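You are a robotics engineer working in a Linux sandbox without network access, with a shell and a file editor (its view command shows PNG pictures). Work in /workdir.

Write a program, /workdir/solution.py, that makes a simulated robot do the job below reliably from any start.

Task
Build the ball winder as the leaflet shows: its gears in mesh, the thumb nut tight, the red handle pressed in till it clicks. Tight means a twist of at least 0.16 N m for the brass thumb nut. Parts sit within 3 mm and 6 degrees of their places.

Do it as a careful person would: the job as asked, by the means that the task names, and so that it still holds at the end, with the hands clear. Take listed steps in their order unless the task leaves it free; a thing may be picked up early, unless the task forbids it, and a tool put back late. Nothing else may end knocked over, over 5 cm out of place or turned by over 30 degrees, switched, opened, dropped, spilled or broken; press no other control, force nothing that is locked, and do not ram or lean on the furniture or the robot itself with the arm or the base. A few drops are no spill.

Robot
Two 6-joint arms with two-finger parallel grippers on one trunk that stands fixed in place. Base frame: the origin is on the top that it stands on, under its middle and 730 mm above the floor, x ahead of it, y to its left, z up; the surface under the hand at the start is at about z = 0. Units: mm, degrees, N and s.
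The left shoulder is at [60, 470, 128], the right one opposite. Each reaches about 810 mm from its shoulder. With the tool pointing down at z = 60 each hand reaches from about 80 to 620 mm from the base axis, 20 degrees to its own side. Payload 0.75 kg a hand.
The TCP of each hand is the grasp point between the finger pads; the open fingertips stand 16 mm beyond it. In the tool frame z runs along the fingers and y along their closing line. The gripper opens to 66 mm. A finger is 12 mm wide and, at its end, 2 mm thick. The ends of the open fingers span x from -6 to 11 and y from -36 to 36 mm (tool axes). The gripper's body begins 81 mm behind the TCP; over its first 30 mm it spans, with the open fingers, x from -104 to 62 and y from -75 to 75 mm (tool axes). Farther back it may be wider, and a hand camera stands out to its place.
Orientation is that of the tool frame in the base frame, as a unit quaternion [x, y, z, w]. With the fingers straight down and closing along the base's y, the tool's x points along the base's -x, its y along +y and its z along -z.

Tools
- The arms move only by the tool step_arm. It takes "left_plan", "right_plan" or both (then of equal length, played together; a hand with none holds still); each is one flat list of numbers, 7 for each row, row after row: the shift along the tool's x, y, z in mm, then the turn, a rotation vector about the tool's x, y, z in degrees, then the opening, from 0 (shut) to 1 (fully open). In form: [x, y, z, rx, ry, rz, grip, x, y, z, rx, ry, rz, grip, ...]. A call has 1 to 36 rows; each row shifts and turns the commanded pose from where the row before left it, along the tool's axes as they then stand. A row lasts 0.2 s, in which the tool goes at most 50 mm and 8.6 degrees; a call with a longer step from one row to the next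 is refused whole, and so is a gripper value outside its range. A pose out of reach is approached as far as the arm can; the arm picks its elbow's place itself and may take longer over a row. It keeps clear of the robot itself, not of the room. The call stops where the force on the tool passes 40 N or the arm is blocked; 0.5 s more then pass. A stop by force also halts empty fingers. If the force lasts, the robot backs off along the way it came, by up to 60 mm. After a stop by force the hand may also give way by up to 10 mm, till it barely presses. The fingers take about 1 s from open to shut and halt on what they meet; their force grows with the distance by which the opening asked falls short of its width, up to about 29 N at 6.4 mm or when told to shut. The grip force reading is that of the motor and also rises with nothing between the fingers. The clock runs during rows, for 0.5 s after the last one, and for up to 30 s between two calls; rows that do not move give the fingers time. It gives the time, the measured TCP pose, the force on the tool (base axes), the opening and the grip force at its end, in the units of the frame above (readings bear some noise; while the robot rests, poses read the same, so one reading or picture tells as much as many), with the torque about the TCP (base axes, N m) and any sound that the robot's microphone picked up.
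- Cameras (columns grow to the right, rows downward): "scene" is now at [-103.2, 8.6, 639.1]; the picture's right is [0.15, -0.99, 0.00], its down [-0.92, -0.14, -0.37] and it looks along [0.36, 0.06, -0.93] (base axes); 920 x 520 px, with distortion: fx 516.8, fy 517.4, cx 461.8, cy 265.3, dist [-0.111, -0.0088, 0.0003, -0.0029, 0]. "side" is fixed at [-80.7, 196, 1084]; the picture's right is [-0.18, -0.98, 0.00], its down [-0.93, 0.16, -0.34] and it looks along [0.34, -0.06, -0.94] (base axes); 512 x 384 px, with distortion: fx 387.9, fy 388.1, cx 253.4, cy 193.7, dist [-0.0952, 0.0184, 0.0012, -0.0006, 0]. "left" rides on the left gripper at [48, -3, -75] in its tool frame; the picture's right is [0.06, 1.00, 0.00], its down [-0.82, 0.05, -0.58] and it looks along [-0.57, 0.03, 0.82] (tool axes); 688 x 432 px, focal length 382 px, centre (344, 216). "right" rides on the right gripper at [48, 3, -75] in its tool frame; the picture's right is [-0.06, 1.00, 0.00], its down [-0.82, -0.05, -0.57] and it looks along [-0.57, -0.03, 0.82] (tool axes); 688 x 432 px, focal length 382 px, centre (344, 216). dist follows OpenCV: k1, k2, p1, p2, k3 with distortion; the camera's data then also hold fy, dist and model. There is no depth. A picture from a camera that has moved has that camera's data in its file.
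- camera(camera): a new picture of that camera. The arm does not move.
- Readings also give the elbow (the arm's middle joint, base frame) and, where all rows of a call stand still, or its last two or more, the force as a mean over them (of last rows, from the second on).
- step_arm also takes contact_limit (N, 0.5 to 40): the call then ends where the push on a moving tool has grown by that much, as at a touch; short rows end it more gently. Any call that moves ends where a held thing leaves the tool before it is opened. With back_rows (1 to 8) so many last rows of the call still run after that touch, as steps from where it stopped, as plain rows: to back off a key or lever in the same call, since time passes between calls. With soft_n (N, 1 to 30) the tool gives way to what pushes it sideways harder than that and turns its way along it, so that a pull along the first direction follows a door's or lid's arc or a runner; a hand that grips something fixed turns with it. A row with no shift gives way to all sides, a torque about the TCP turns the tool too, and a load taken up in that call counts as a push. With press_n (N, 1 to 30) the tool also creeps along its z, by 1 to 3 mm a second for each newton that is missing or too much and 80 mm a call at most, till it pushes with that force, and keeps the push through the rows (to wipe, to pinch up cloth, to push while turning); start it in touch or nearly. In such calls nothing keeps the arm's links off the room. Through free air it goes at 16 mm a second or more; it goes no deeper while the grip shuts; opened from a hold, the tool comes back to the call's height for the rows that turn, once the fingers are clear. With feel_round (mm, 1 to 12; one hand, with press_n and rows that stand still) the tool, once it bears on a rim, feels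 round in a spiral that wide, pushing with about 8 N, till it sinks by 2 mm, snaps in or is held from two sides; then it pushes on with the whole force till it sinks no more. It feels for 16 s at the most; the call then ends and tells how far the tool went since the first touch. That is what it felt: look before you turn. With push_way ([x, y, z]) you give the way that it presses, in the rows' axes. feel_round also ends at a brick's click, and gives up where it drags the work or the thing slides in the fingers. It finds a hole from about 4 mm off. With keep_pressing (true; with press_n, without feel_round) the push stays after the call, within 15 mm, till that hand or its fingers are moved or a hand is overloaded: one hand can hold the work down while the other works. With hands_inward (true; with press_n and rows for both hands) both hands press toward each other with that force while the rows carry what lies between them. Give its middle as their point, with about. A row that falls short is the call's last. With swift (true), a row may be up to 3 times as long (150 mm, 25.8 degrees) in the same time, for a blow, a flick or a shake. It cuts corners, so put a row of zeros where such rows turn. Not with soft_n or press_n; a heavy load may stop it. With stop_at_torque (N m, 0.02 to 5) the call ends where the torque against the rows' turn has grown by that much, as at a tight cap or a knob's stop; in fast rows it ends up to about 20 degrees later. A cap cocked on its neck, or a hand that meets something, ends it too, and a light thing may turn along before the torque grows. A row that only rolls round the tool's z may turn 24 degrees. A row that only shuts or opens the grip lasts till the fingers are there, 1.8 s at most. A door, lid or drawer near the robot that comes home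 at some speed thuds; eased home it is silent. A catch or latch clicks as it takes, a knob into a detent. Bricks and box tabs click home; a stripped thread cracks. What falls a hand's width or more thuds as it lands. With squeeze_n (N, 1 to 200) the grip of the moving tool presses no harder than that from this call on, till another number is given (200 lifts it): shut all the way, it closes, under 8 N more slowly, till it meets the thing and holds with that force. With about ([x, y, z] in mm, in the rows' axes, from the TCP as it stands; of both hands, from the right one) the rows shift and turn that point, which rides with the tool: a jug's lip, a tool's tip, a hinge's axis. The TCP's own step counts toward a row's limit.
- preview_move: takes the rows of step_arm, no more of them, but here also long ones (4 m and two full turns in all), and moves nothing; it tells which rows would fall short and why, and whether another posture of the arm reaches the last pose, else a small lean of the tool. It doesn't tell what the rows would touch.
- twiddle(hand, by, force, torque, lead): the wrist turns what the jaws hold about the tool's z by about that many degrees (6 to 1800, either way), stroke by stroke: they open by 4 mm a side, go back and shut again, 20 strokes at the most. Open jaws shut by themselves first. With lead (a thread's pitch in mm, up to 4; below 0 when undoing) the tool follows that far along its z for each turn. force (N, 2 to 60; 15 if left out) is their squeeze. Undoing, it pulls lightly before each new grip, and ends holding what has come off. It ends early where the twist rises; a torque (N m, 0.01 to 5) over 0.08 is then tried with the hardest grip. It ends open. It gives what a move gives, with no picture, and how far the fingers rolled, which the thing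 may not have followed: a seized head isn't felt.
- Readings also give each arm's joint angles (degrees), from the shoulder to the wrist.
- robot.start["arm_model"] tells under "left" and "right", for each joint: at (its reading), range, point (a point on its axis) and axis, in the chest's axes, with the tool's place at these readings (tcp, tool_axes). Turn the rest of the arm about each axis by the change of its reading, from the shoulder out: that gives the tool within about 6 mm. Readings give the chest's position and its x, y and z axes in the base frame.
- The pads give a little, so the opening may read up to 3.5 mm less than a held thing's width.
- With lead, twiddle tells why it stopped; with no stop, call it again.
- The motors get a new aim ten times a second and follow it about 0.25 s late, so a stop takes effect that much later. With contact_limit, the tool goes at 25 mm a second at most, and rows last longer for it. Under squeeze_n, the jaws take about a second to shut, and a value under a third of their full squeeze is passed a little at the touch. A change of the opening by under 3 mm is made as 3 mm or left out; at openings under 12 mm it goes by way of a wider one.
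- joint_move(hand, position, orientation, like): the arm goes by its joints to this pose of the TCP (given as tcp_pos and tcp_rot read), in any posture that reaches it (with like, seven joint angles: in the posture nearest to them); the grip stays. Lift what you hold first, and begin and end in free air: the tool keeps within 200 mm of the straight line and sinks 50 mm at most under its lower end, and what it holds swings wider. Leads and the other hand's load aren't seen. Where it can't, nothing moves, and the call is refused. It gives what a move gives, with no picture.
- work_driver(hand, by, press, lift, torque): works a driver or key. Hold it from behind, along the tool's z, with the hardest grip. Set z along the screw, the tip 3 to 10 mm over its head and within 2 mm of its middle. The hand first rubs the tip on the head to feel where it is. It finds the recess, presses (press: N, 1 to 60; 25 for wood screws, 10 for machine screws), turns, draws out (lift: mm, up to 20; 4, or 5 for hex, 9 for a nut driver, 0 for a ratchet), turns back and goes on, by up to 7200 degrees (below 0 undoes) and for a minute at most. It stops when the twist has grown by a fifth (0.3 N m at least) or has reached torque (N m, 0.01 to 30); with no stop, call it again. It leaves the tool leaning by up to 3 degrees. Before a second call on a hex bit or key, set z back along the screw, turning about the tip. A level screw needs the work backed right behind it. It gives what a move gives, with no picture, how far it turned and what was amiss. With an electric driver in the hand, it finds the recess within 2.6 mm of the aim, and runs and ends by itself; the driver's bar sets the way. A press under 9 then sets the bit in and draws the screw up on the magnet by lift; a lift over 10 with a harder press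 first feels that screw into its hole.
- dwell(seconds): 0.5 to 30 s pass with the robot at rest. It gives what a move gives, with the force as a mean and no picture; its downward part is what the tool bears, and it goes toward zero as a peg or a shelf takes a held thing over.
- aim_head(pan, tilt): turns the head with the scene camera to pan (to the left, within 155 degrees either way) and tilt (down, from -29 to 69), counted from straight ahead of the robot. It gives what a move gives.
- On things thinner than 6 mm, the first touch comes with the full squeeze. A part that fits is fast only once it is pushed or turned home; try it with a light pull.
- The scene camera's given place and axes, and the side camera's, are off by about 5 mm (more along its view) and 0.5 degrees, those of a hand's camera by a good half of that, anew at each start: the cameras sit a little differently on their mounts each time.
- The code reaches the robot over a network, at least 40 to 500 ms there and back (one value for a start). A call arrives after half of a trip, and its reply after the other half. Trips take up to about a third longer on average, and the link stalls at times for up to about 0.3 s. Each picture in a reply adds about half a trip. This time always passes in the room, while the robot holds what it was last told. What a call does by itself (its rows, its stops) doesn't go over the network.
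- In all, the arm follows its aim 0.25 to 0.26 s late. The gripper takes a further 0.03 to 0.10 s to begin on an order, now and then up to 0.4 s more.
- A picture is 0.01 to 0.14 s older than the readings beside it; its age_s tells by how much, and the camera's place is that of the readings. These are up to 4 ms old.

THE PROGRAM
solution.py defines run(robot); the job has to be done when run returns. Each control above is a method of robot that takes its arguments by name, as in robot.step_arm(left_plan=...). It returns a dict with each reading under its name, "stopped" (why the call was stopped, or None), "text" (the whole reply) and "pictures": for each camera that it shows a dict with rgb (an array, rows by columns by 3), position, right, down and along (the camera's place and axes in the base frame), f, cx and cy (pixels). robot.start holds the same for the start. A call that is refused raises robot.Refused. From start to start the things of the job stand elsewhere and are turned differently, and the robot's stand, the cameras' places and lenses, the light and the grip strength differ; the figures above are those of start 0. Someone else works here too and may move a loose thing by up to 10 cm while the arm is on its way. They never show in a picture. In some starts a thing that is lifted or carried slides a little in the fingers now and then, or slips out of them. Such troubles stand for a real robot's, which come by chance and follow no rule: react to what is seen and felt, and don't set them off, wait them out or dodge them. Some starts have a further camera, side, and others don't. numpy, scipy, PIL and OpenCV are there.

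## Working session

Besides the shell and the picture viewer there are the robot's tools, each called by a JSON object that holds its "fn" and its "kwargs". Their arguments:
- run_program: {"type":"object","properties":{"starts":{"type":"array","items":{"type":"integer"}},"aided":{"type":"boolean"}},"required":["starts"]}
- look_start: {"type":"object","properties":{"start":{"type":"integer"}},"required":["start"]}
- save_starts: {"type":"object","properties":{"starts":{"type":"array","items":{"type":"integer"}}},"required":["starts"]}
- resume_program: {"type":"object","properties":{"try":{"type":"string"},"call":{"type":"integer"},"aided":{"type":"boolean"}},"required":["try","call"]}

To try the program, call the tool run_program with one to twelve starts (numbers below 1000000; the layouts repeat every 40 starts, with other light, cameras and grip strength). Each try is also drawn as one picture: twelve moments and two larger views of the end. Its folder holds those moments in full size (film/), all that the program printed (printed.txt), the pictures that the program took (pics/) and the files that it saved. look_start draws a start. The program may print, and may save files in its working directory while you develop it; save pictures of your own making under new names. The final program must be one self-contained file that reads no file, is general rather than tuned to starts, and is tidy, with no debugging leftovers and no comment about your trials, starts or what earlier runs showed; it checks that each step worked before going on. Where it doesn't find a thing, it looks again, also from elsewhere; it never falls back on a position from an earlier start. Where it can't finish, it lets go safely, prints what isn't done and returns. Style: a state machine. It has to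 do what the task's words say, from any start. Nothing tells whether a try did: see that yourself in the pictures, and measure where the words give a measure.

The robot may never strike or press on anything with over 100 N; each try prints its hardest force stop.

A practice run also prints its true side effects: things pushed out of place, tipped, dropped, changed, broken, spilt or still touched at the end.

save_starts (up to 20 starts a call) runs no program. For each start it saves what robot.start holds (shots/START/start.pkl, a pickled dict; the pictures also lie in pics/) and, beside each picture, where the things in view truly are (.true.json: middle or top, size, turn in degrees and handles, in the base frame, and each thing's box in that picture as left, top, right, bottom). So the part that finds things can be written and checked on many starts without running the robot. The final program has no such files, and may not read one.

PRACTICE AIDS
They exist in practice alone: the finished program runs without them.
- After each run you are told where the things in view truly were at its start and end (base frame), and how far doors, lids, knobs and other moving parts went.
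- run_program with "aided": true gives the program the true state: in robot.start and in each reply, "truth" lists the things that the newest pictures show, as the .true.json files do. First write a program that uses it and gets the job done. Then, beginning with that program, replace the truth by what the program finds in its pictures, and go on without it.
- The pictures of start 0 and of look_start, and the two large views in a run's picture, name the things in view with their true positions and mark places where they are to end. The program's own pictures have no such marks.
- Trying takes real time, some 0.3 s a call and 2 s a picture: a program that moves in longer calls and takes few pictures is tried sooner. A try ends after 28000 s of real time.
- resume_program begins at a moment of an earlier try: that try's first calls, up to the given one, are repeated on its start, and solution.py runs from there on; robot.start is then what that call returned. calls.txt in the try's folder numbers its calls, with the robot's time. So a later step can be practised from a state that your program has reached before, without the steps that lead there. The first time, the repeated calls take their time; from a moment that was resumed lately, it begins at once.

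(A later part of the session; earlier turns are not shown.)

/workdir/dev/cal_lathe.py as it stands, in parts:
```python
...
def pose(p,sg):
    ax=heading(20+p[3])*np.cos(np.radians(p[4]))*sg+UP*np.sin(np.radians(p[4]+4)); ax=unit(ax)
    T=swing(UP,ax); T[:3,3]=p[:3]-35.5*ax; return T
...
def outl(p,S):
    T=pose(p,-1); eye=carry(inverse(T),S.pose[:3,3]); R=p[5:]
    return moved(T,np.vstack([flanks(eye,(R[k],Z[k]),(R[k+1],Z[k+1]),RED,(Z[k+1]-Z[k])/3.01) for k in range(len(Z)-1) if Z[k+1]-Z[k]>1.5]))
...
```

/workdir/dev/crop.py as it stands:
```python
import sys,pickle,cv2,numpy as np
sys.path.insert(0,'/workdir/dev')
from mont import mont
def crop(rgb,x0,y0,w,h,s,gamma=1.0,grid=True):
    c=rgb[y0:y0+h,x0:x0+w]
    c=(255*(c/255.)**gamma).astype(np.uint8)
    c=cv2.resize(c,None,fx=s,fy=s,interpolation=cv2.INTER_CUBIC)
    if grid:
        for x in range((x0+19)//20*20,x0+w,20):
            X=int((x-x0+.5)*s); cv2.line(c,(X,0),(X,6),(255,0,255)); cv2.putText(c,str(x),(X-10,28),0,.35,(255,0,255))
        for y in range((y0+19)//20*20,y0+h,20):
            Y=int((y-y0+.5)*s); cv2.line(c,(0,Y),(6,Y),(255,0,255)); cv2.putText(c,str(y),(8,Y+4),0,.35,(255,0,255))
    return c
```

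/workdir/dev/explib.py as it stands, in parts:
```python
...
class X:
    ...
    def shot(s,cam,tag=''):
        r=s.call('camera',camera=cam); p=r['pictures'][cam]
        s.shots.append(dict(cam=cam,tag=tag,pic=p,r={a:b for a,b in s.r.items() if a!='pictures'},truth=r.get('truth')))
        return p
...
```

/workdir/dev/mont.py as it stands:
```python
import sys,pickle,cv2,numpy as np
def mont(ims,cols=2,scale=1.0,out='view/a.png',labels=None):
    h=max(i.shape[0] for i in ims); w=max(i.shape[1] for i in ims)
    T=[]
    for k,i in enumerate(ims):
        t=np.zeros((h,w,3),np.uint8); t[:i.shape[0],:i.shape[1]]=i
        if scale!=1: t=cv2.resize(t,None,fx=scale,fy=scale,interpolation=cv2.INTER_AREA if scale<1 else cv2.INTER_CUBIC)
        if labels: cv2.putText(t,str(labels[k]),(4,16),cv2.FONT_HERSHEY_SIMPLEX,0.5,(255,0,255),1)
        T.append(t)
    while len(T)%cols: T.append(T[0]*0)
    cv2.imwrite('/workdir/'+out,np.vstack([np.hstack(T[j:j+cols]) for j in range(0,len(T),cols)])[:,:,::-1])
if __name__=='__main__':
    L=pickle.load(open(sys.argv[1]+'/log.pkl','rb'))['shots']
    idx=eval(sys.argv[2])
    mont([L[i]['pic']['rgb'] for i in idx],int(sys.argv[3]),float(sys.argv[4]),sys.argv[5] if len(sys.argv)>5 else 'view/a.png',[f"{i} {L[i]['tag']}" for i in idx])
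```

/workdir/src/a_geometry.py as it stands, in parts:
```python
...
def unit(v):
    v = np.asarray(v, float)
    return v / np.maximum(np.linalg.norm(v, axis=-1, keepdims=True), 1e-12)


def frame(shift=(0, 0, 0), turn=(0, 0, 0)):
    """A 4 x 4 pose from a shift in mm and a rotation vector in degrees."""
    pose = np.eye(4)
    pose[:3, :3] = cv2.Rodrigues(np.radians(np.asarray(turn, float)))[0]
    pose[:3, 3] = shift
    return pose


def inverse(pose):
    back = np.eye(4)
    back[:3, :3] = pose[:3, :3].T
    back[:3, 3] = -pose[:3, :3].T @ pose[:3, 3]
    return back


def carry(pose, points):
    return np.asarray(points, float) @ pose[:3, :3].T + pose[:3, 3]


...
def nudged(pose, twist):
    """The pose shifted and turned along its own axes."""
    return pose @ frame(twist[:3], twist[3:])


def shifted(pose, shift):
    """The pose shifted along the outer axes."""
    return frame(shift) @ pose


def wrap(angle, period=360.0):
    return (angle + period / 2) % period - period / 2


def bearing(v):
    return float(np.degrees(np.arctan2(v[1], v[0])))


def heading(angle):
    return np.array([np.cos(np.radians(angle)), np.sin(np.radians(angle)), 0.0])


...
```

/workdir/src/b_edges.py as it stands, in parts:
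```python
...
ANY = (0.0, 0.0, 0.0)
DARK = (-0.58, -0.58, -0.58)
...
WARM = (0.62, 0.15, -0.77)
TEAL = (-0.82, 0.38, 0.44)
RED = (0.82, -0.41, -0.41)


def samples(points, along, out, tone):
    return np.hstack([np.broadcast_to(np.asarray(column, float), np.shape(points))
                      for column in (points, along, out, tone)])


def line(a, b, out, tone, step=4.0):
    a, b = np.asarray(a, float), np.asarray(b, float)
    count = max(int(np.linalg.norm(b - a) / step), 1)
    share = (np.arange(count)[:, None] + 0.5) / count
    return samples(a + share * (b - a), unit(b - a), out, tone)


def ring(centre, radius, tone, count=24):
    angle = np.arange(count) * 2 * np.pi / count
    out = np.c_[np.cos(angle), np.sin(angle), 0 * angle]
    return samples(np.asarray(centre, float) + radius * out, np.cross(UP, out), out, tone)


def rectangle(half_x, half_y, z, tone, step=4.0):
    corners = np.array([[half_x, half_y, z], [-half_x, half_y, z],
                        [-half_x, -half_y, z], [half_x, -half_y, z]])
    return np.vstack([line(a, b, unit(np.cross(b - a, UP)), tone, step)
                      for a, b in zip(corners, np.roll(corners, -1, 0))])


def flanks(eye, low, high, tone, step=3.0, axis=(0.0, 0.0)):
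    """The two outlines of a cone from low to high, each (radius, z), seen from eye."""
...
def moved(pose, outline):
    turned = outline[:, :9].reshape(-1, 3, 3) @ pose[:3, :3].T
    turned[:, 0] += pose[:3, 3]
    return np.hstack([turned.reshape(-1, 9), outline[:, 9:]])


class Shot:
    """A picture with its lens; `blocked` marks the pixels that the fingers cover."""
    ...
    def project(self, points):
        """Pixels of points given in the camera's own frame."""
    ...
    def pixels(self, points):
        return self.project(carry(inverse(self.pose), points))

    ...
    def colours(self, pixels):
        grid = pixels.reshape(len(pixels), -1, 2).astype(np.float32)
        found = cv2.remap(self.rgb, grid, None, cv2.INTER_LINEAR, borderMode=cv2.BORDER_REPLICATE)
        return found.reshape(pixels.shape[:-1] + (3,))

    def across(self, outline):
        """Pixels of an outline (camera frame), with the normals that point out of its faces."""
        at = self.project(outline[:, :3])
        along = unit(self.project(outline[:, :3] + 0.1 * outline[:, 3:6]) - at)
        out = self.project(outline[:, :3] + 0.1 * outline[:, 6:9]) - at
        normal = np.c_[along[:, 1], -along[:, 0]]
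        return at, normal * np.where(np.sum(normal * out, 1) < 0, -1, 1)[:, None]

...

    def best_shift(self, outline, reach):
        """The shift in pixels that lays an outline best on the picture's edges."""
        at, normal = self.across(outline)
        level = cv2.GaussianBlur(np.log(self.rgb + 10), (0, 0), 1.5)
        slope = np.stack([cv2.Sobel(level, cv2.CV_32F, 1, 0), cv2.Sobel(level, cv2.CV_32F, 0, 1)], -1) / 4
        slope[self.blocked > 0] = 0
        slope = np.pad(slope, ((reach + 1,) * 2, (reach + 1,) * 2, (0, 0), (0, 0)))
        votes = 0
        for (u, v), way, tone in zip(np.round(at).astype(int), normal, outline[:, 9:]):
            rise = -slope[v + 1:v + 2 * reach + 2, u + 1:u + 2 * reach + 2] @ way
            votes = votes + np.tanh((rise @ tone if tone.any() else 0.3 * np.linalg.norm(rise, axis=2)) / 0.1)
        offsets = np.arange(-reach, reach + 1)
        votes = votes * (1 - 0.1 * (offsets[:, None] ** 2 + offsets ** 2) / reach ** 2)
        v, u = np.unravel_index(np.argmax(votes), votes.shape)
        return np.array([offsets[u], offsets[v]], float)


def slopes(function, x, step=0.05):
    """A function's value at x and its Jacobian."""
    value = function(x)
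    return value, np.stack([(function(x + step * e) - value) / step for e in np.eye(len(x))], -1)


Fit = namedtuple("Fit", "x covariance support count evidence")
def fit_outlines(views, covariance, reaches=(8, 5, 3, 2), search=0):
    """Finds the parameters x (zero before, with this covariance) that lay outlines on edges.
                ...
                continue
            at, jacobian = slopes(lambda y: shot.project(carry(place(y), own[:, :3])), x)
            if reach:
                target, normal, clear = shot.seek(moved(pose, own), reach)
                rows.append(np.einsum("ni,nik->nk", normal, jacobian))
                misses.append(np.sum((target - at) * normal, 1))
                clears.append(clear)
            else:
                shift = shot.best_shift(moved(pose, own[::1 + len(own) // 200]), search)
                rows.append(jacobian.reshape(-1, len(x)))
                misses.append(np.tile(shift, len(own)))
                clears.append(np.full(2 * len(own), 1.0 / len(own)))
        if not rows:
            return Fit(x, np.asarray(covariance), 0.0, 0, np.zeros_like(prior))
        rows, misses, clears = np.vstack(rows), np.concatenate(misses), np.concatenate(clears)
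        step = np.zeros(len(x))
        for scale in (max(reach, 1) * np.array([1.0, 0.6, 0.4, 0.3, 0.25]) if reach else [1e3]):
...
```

View /workdir/view/a.png

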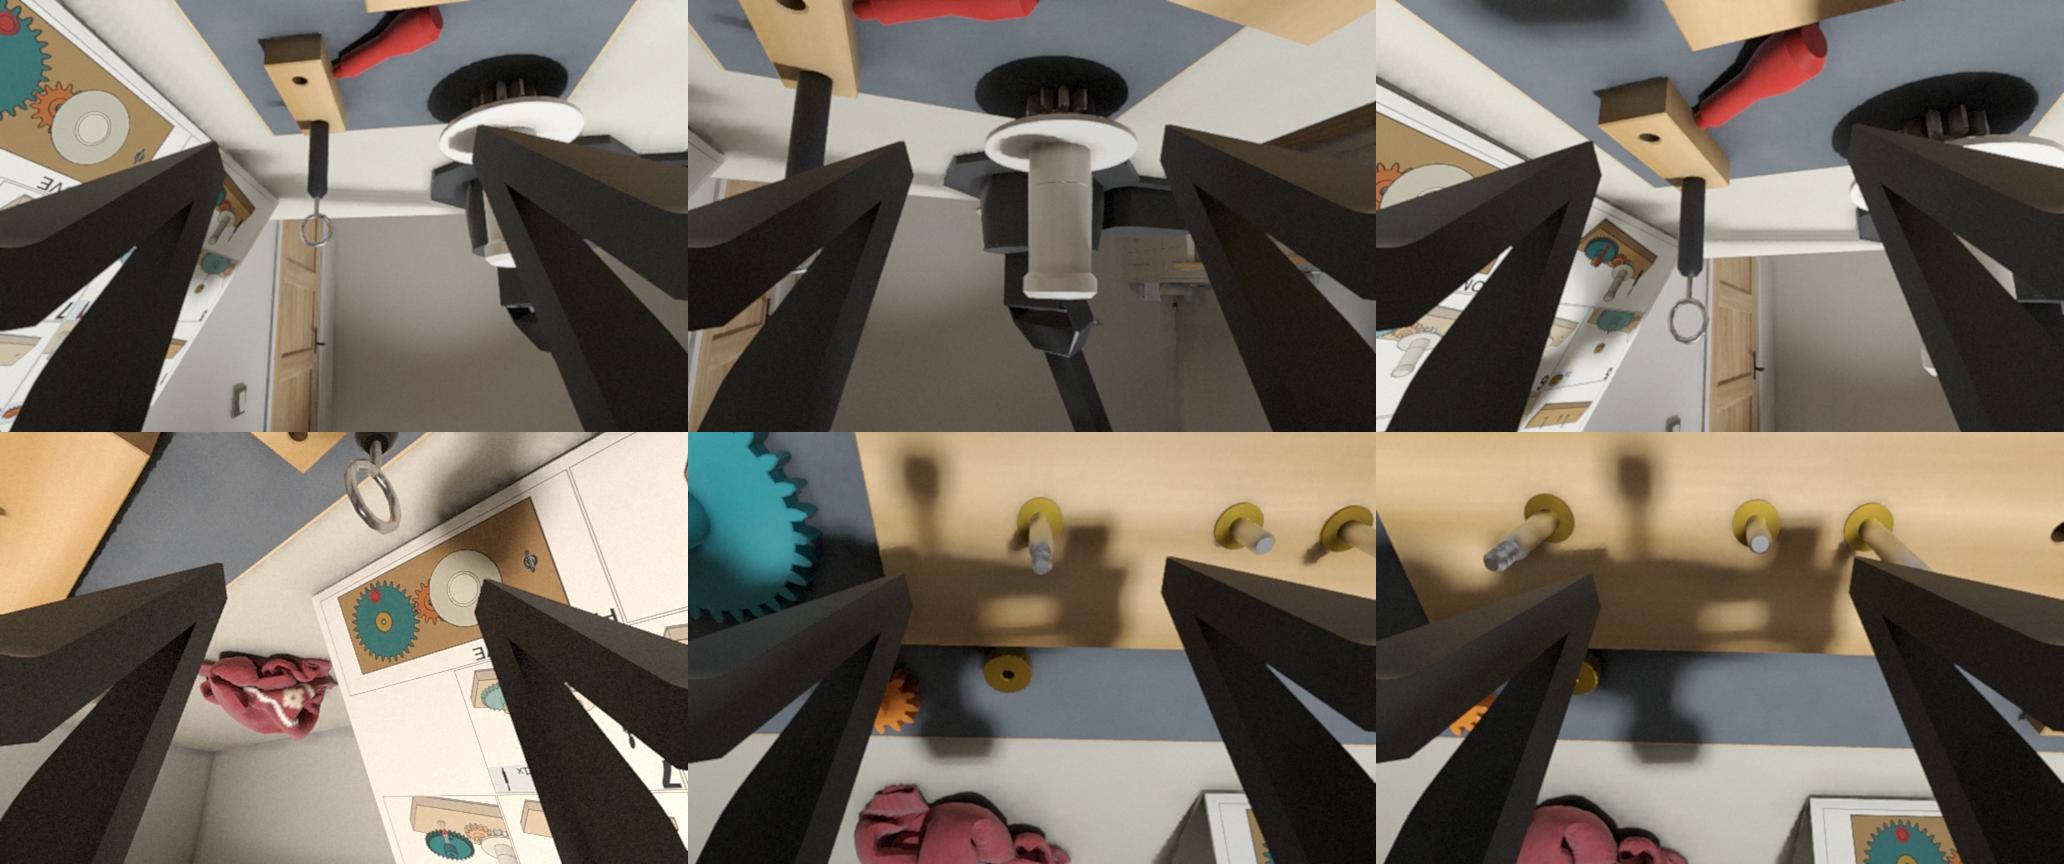

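```bash
cd /workdir && cat > src/0_head.py <<'EOF'
"""Builds the ball winder: gear, spindle, crank wheel, thumb nut, handle and yarn guide.

Lengths are in mm and angles in degrees. Poses are 4 x 4 matrices in the kit's frame, whose
origin lies on the table under the middle of the winder's base, with y along the base.
"""
from collections import namedtuple

import cv2
import numpy as np
from scipy.spatial.transform import Rotation

UP = np.array([0.0, 0.0, 1.0])
EOF
python - <<'EOF'
s=open('/workdir/src/b_edges.py').read()
a=s.index('    def best_shift'); b=s.index('def slopes')
s=s[:a]+'''    def best_shift(self, outline, reach):
        """The shift in pixels that lays an outline best on the picture's edges, and its score."""
        outline = outline[::1 + len(outline) // 150]
        at, normal = self.across(outline)
        offsets = np.arange(-reach, reach + 1, 1 + reach // 12)
        u = np.clip(np.round(at[:, :1]).astype(int) + offsets, 0, self.width - 1)
        v = np.clip(np.round(at[:, 1:]).astype(int) + offsets, 0, self.height - 1)
        slope = self.slope[v[:, :, None], u[:, None, :]]
        weights = (-outline[:, 9:, None] * normal[:, None, :]).reshape(-1, 6).astype(np.float32)
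        votes = np.tanh(np.einsum("nvuk,nk->nvu", slope, weights) / 0.1).mean(0)
        votes = votes * (1 - 0.05 * (offsets[:, None] ** 2 + offsets ** 2) / reach ** 2)
        row, column = np.unravel_index(np.argmax(votes), votes.shape)
        return np.array([offsets[column], offsets[row]], float), float(votes[row, column])

    @cached_property
    def slope(self):
        level = cv2.GaussianBlur(np.log(self.rgb + 10), (0, 0), 1.5)
        slope = np.stack([cv2.Sobel(level, cv2.CV_32F, 1, 0), cv2.Sobel(level, cv2.CV_32F, 0, 1)], -1) / 4
        slope[self.blocked > 0] = 0
        return slope.reshape(self.height, self.width, 6)


'''+s[b:]
s=s.replace('shift = shot.best_shift(moved(pose, own[::1 + len(own) // 200]), search)','shift, _ = shot.best_shift(moved(pose, own), search)')
s=s.replace('RED = (0.82, -0.41, -0.41)\n','RED = (0.82, -0.41, -0.41)\nORANGE = (0.72, -0.05, -0.69)\nWHITE = (0.1, 0.4, 0.9)\n')
open('/workdir/src/b_edges.py','w').write(s)
s=open('/workdir/src/0_head.py').read().replace('from collections import namedtuple\n','from collections import namedtuple\nfrom functools import cached_property\n')
open('/workdir/src/0_head.py','w').write(s)
EOF
cat > src/c_things.py <<'EOF'
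# ---------------------------------------------------------------- solids

Solid = namedtuple("Solid", "pose half round")


def drum(radius, low, high, x=0.0, y=0.0):
    return Solid(frame((x, y, (low + high) / 2)), np.array([radius, radius, (high - low) / 2]), True)


def block(half_x, half_y, low, high, x=0.0, y=0.0):
    return drum(0, low, high, x, y)._replace(half=np.array([half_x, half_y, (high - low) / 2]), round=False)


def placed(pose, solids):
    return [solid._replace(pose=pose @ solid.pose) for solid in solids]


def hidden(solids, points, eye, grow):
    """Which points the solids, grown by so much, hide from the eye."""
    hit = np.zeros(len(points), bool)
    for solid in solids:
        back, half = inverse(solid.pose), np.maximum(solid.half + grow, 0.1)
        start = carry(back, points)
        way = carry(back, eye) - start + 1e-9
        ends = np.stack([(-half - start) / way, (half - start) / way])
        enter, leave = ends.min(0), ends.max(0)
        if solid.round:
            square = np.sum(way[:, :2] ** 2, 1)
            middle = -np.sum(start[:, :2] * way[:, :2], 1) / square
            rest = middle ** 2 - (np.sum(start[:, :2] ** 2, 1) - half[0] ** 2) / square
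            chord = np.sign(rest) * np.sqrt(np.abs(rest))
            enter[:, 0], leave[:, 0] = middle - chord, middle + chord
        hit |= np.maximum(enter.max(1), 0) < np.minimum(leave.min(1), 1)
    return hit


def gaps(solids, points):
    """Each point's distance from the nearest solid, below zero inside."""
    least = np.full(len(points), np.inf)
    for solid in solids:
        own = np.abs(carry(inverse(solid.pose), points))
        if solid.round:
            own[:, 0], own[:, 1] = np.hypot(own[:, 0], own[:, 1]), 0
        over = own - solid.half
        least = np.minimum(least, np.linalg.norm(np.maximum(over, 0), axis=1) + np.minimum(over.max(1), 0))
    return least


# ---------------------------------------------------------------- the kit

BOARD_TOP, BASE_TOP, WASHER_TOP = 9.0, 37.0, 38.2
SPINDLE_Y, GEAR_Y, WHEEL_Y, GUIDE_Y = 45.0, 2.7, -74.6, 120.0
POST_TOPS = {SPINDLE_Y: 89.5, GEAR_Y: 59.5, WHEEL_Y: 82.0}
BOARD = block(115, 300, 0, BOARD_TOP, 45, -5)
BASE = block(60, 140, BOARD_TOP, BASE_TOP)
HOLDER = block(16, 41, BOARD_TOP, 26.7, 105, 220)
POSTS = [drum(4, BASE_TOP, top, 0, y) for y, top in POST_TOPS.items()]
KIT_OUTLINE = np.vstack(
    [rectangle(60, 140, BASE_TOP, ANY),
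     moved(frame((45, -5, 0)), rectangle(111, 295.8, BOARD_TOP, DARK, 6.0)),
     moved(frame((105, 220, 0)), rectangle(16.1, 41.1, 26.6, ANY)),
     ring((0, GUIDE_Y, BASE_TOP), 4.2, DARK, 16), ring((105, 195, 26.6), 4.5, DARK, 12)]
    + [ring((0, y, WASHER_TOP), 9.1, ANY, 20) for y in POST_TOPS])
KIT_OUTLINE[:200, 9:] = (0.8, 0.55, -0.2)


def ground(points):
    """The height of the table, board, base or holder under each point."""
    height = np.zeros(len(points))
    for solid in (BOARD, HOLDER, BASE):
        over = np.all(np.abs(points[:, :2] - solid.pose[:2, 3]) < solid.half[:2], 1)
        height[over] = solid.pose[2, 3] + solid.half[2]
    return height


# ---------------------------------------------------------------- the parts

def tooth_outline(count, shape, tone):
    """The edge of a gear's face at z = 0; shape lists (radius, half width) from root to tip."""
    edges = [samples([[shape[-1][0], 0, 0]], (0, 1, 0), (1, 0, 0), tone)]
    gap = heading(180 / count)
    edges.append(samples([shape[0][0] * gap], np.cross(UP, gap), gap, tone))
    for side in (1, -1):
        for (r0, w0), (r1, w1) in zip(shape, shape[1:]):
            out = unit([w0 - w1, side * (r1 - r0), 0])
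            edges.append(line((r0, side * w0, 0), (r1, side * w1, 0), out, tone, 1.5))
    return np.vstack([moved(frame(turn=(0, 0, 360 * k / count)), np.vstack(edges)) for k in range(count)])


class Part:
    """A turned part: its profile lists (radius, z) from the middle of its foot to its top."""

    def __init__(self, name, tone, profile, holes=(), teeth=0, shape=None):
        self.name, self.tone, self.teeth = name, tone, teeth
        self.profile = np.array(profile, float)
        self.height = self.profile[-1, 1]
        self.middle = self.height / 2 * UP
        self.radius = shape[-1][0] if teeth else self.profile[:, 0].max()
        self.walls = [(a, b) for a, b in zip(self.profile, self.profile[1:]) if b[1] > a[1]]
        self.core = [drum(min(a[0], b[0]), a[1], b[1]) for a, b in self.walls]
        self.solids = [drum(max(a[0], b[0]), a[1], b[1]) for a, b in self.walls]
        steps = unit(np.diff(self.profile, axis=0))
        faces = np.c_[steps[:, 1], -steps[:, 0]]
        rims, self.faces, self.corner = [], [], []
        for k, (radius, z) in enumerate(self.profile[1:-1]):
            if teeth and k < 2:
                rim = moved(frame(z * UP), tooth_outline(teeth, shape, tone))
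            else:
                rim = ring(z * UP, radius, tone, int(np.clip(2 * radius, 16, 64)))
            rims.append(rim)
            self.faces.append(np.stack([out * rim[:, 6:9] + up * UP for out, up in faces[k:k + 2]], 1))
            self.corner.append(np.full(len(rim), wrap(bearing(steps[k + 1]) - bearing(steps[k]))))
        self.rims, self.faces, self.corner = np.vstack(rims), np.vstack(self.faces), np.concatenate(self.corner)
        self.hull = self.rims[::1 + len(self.rims) // 250, :3]
        self.holes = [(ring((x, 0, z), radius, DARK, 16), 1 if z else -1) for x, z, radius in holes]
        if teeth:
            self.solids[0] = drum(self.radius, 0, self.profile[2, 1])
            self.walls = self.walls[1:]

    def outline(self, eye):
        """The edges that show from this eye, in the part's own frame."""
        facing = np.einsum("nki,ni->nk", self.faces, eye - self.rims[:, :3]) > 0
        crease = facing.all(1) & (np.abs(self.corner) > 30)
        rims = self.rims.copy()
        rims[crease, 9:] = ANY
        edges = [rims[crease | ((facing[:, 0] != facing[:, 1]) & (self.corner > 0))]]
        edges += [flanks(eye, low, high, self.tone, 2.5) for low, high in self.walls if high[1] - low[1] > 3]
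        edges += [hole for hole, side in self.holes if side * (eye[2] - hole[0, 2]) > 20]
        edges = np.vstack(edges)
        return edges[~hidden(self.core, edges[:, :3], eye, -0.3)]

    def resting(self, pose):
        """The pose let down, or raised, until the part touches the ground."""
        hull = carry(pose, self.hull)
        return shifted(pose, np.max(ground(hull) - hull[:, 2]) * UP)


GEAR = Part("small gear", ORANGE, [(0, 0), (20.2, 0), (20.2, 12), (11, 12), (11, 22), (0, 22)],
            [(0, 22, 4.15), (0, 0, 4.15)], 14, [(20.2, 2.83), (24, 2.69), (27.5, 1.0)])
WHEEL = Part("crank wheel", TEAL, [(0, 0), (48.1, 0), (48.1, 12), (14, 12), (14, 30), (0, 30)],
             [(0, 30, 4.15), (0, 0, 4.15)], 30, [(48.1, 2.96), (52, 2.42), (55.1, 0.83)])
NUT = Part("thumb nut", WARM, [(0, 0), (13.4, 0), (13.4, 14), (0, 14)], [(0, 14, 3.3), (0, 0, 3.3)])
SPINDLE = Part("spindle", WHITE, [(0, 0), (19, 0), (19, 14), (12, 14), (12, 25), (44, 25), (44, 29), (18, 29),
                                  (17.4, 102), (20, 105), (20, 112), (17, 115), (0, 115)])
HANDLE = Part("handle", RED, [(0, 0), (2.9, 0), (4, 1.2), (4, 11), (6.5, 11), (6.2, 24), (5.9, 38), (7.6, 46),
                              (9.4, 54), (9.4, 67), (6.5, 71), (0, 71)])
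GUIDE = Part("yarn guide", DARK, [(0, 0), (2.9, 0), (4, 1.2), (4, 16), (6.5, 16), (6.5, 66), (3, 70), (0, 70)])
PARTS = [GEAR, SPINDLE, WHEEL, NUT, HANDLE, GUIDE]
CRANK_RADIUS = 37.0
EOF
cat > dev/base.py <<'EOF'
import numpy as np, cv2, pickle, sys, json, glob, time, os
from scipy.optimize import least_squares
np.set_printoptions(precision=2,suppress=True,linewidth=200)
sys.path.insert(0,'/workdir/dev')
from mont import mont
from crop import crop
for _f in sorted(glob.glob('/workdir/src/*.py')): exec(compile(open(_f).read(),_f,'exec'))
def tcp(r,h):
    T=np.eye(4); T[:3,:3]=Rotation.from_quat(r[h+'_tcp_rot']).as_matrix(); T[:3,3]=r[h+'_tcp_pos']; return T
def draw(rgb,shot,outl,col=(0,255,0),s=1,rad=14):
    im=rgb
    uv=shot.project(outl[:,:3])
    for u,v in uv:
        if -50<u<2000 and -50<v<2000: cv2.circle(im,(int(((u+.5)*s-.5)*16),int(((v+.5)*s-.5)*16)),rad,col,-1,cv2.LINE_AA,4)
    return im
def big(rgb,s=1,gamma=.75):
    return cv2.resize((255*(rgb/255.)**gamma).astype(np.uint8),None,fx=s,fy=s,interpolation=cv2.INTER_CUBIC)
def start(i): return pickle.load(open(f'/workdir/shots/{i}/start.pkl','rb'))
def truth(i): return {x['name']:x for f in glob.glob(f'/workdir/shots/{i}/pics/*.true.json') for x in json.load(open(f))['things']}
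TN={'small gear':'small gear','crank wheel':'crank wheel','thumb nut':'brass thumb nut','spindle':'yarn spindle','handle':'crank handle','yarn guide':'yarn guide'}
EOF
cat > dev/an_col.py <<'EOF'
exec(open('/workdir/dev/base.py').read())
D={}
for i in range(40):
    s=start(i); t=truth(i); S=Shot(s['pictures']['scene'])
    kit=frame((145,t['yarn guide']['centre'][1]-245,0)); S.pose=inverse(kit)@S.pose
    f=fit_outlines([(S,lambda x:inverse(nudged(S.pose,x)),lambda p:KIT_OUTLINE[~hidden([BASE,HOLDER],KIT_OUTLINE[:,:3],inverse(p)[:3,3],-.5)])],np.diag([5,5,8,1,1,1.])**2,search=15)
    S.pose=nudged(S.pose,f.x)
    def col(P): return S.colours(S.pixels(np.array(P,float).reshape(-1,3)))
    g=np.stack(np.meshgrid(np.arange(-60,150,10.),np.arange(-290,290,10.),[9.]),-1).reshape(-1,3); g=g[ground(g)==9]
    m=np.median(np.log(col(g)+10),0)
    def add(n,P): D.setdefault(n,[]).append(np.log(col(P)+10)-m)
    add('mat',g[(g[:,0]>100)&(abs(g[:,1])<170)][::5]); add('wood',rectangle(40,100,37,ANY,30)[:,:3]); add('table',line((185,-300,0),(185,300,0),UP,ANY,30)[:,:3])
    for p,r,z in ((GEAR,16,1),(WHEEL,27,-3),(NUT,8,7),(SPINDLE,8,57),(HANDLE,2,5)):
        add(p.name,ring(carry(inverse(kit),t[TN[p.name]]['centre'])+z*UP,r,ANY,12)[:,:3])
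    print(i,f.x,'%.2f'%f.support,np.exp(m)-10)
im=np.full((900,900,3),255,np.uint8)
C=dict(zip(D,[(80,80,80),(200,160,100),(0,200,0),(255,120,0),(0,160,160),(120,120,0),(0,0,255),(255,0,0)]))
for n,v in D.items():
    v=np.vstack(v); a=v[:,0]-v[:,1]; b=v[:,1]-v[:,2]
    print(n,np.percentile(a,[5,50,95]),np.percentile(b,[5,50,95]),np.percentile(v[:,1],[5,50,95]))
    for x,y in zip(a,b): cv2.circle(im,(int(450+x*250),int(700-y*300)),2,C[n],-1)
mont([im],1)
EOF
python dev/an_col.py
```

```text
0 [ 2.74 -7.6   5.52 -0.53  0.27 -0.25] 0.95 [102.58 109.99 114.  ]
1 [1.38 0.83 1.67 0.19 0.1  0.14] 0.87 [78.5  84.8  87.07]
2 [ 2.98  4.02  4.21 -0.6  -0.22 -0.4 ] 0.90 [100.58 118.85 136.96]
3 [-4.11 -1.75  5.84 -0.22 -0.15  0.25] 0.95 [75.78 69.23 67.55]
4 [-0.5  -3.11  6.33  0.01  0.34  0.41] 0.91 [81.24 89.5  93.96]
5 [ 1.17 -0.94  3.26 -0.25 -0.26 -0.58] 0.94 [68.22 85.21 96.52]
6 [ 2.93 -0.77  8.86 -0.41 -0.57 -0.46] 0.92 [93.42 98.21 93.17]
7 [-3.58 -3.64 -4.98 -0.39 -0.16  0.11] 0.92 [85.01 93.38 93.54]
8 [-5.21 -2.51 -6.88  0.13  0.05 -0.5 ] 0.91 [70.98 77.99 84.56]
9 [ 5.41  2.45 10.5  -0.07  0.8  -0.49] 0.91 [81.53 90.71 94.76]
10 [ 0.08 -1.57 -4.27  0.39 -0.    0.1 ] 0.94 [70.93 77.8  79.75]
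11 [ 0.9  -1.13  6.16 -0.16 -0.02 -0.24] 0.96 [71.02 80.55 86.02]
12 [ 0.28 -6.39 10.95 -0.45  0.44 -0.47] 0.93 [75.4  77.08 76.58]
13 [ 3.8  -4.03  5.28  0.3   0.14  0.08] 0.93 [ 94.26 102.14 105.6 ]
14 [-0.42 -1.63  5.21 -0.08 -0.11  0.16] 0.94 [ 99.59 109.04 114.92]
15 [-2.3  -0.01 10.02  0.23 -0.77 -0.3 ] 0.90 [ 90.38 101.54 103.48]
16 [-2.69 -2.04 -9.12  0.09 -0.47 -0.35] 0.92 [89.58 94.77 95.55]
17 [-2.37  2.85 -5.4  -0.62  0.24  0.18] 0.92 [70.02 73.22 71.19]
18 [ 3.04 -1.85 -1.69 -0.43  0.08 -0.38] 0.93 [66.66 79.48 88.81]
19 [ 0.21  3.75  5.49 -0.28  0.03 -0.34] 0.94 [70.87 74.88 72.72]
20 [ 3.12 -7.12  8.76  0.11  0.36 -0.71] 0.94 [72.31 85.42 92.11]
21 [ 0.17  3.24  0.78 -0.3   0.44 -0.19] 0.94 [70.47 72.3  71.21]
22 [  4.69  -0.49 -10.3   -0.05   0.     0.21] 0.91 [76.26 79.82 80.1 ]
23 [-1.56 -2.44  7.41 -0.45 -0.24  0.19] 0.96 [73.43 77.22 77.88]
24 [ 5.42 -0.83  2.65  0.31  0.26 -0.12] 0.93 [79.78 79.86 75.21]
25 [ 6.36  1.37 -1.68 -0.12  0.05 -0.41] 0.93 [68.71 75.8  81.38]
26 [-3.25 -0.41  0.76  0.07 -0.29  0.35] 0.94 [65.97 72.47 79.28]
27 [-0.14  0.13 -2.51  0.4  -0.39  0.15] 0.91 [85.78 90.69 90.44]
28 [ 0.34 -0.42 -3.55 -0.24  0.44 -0.22] 0.93 [74.39 80.63 77.36]
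29 [ 3.19 -0.12  4.44 -0.    0.19  0.34] 0.96 [ 95.32 107.28 108.26]
30 [ 0.29  2.75 -2.83  0.35  0.21  0.05] 0.93 [69.47 72.21 74.03]
31 [ 1.55 -3.25  1.11 -0.37  0.21  0.09] 0.92 [78.51 86.83 86.68]
32 [ 3.96 -2.1  -0.36 -0.3   0.23  0.02] 0.92 [ 97.12 111.67 123.44]
33 [-1.78 -2.39 -7.04 -0.2  -0.34  0.16] 0.92 [68.39 79.89 85.86]
34 [-1.65  1.78  3.6   0.13 -0.23  0.34] 0.91 [64.47 70.77 74.02]
35 [ 1.63 -6.7  -5.82 -0.07  0.13  0.1 ] 0.94 [68.32 73.28 77.18]
36 [ 1.1  -1.4  -0.61 -0.23  0.63 -0.29] 0.95 [75.81 83.15 84.99]
37 [-1.3   2.01  4.3   0.11 -0.01 -0.18] 0.95 [68.4  74.27 71.98]
38 [ 3.06 -0.8  -1.53 -0.29 -0.61  0.15] 0.93 [75.3  86.61 90.75]
39 [ 0.25  2.01  0.39  0.54 -0.45  0.03] 0.90 [ 87.14  96.24 101.7 ]
mat [-0.    0.02  0.69] [-0.03 -0.01  0.81] [-0.6   0.01  0.08]
wood [0.24 0.28 0.31] [0.34 0.4  0.49] [0.44 0.54 0.65]
table [0.08 0.1  0.23] [0.1  0.12 0.23] [-0.09  0.61  0.71]
small gear [0.61 0.66 0.74] [0.87 1.01 1.08] [0.01 0.16 0.28]
crank wheel [-1.01 -0.92 -0.85] [-0.05 -0.04 -0.02] [0.17 0.24 0.3 ]
thumb nut [0.27 0.4  0.46] [0.62 1.13 1.22] [-0.68 -0.42  0.11]
spindle [0.05 0.09 0.12] [0.02 0.09 0.11] [0.75 0.96 1.01]
handle [0.79 1.18 1.39] [0.06 0.11 0.17] [-1.21 -0.6   0.07]
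```

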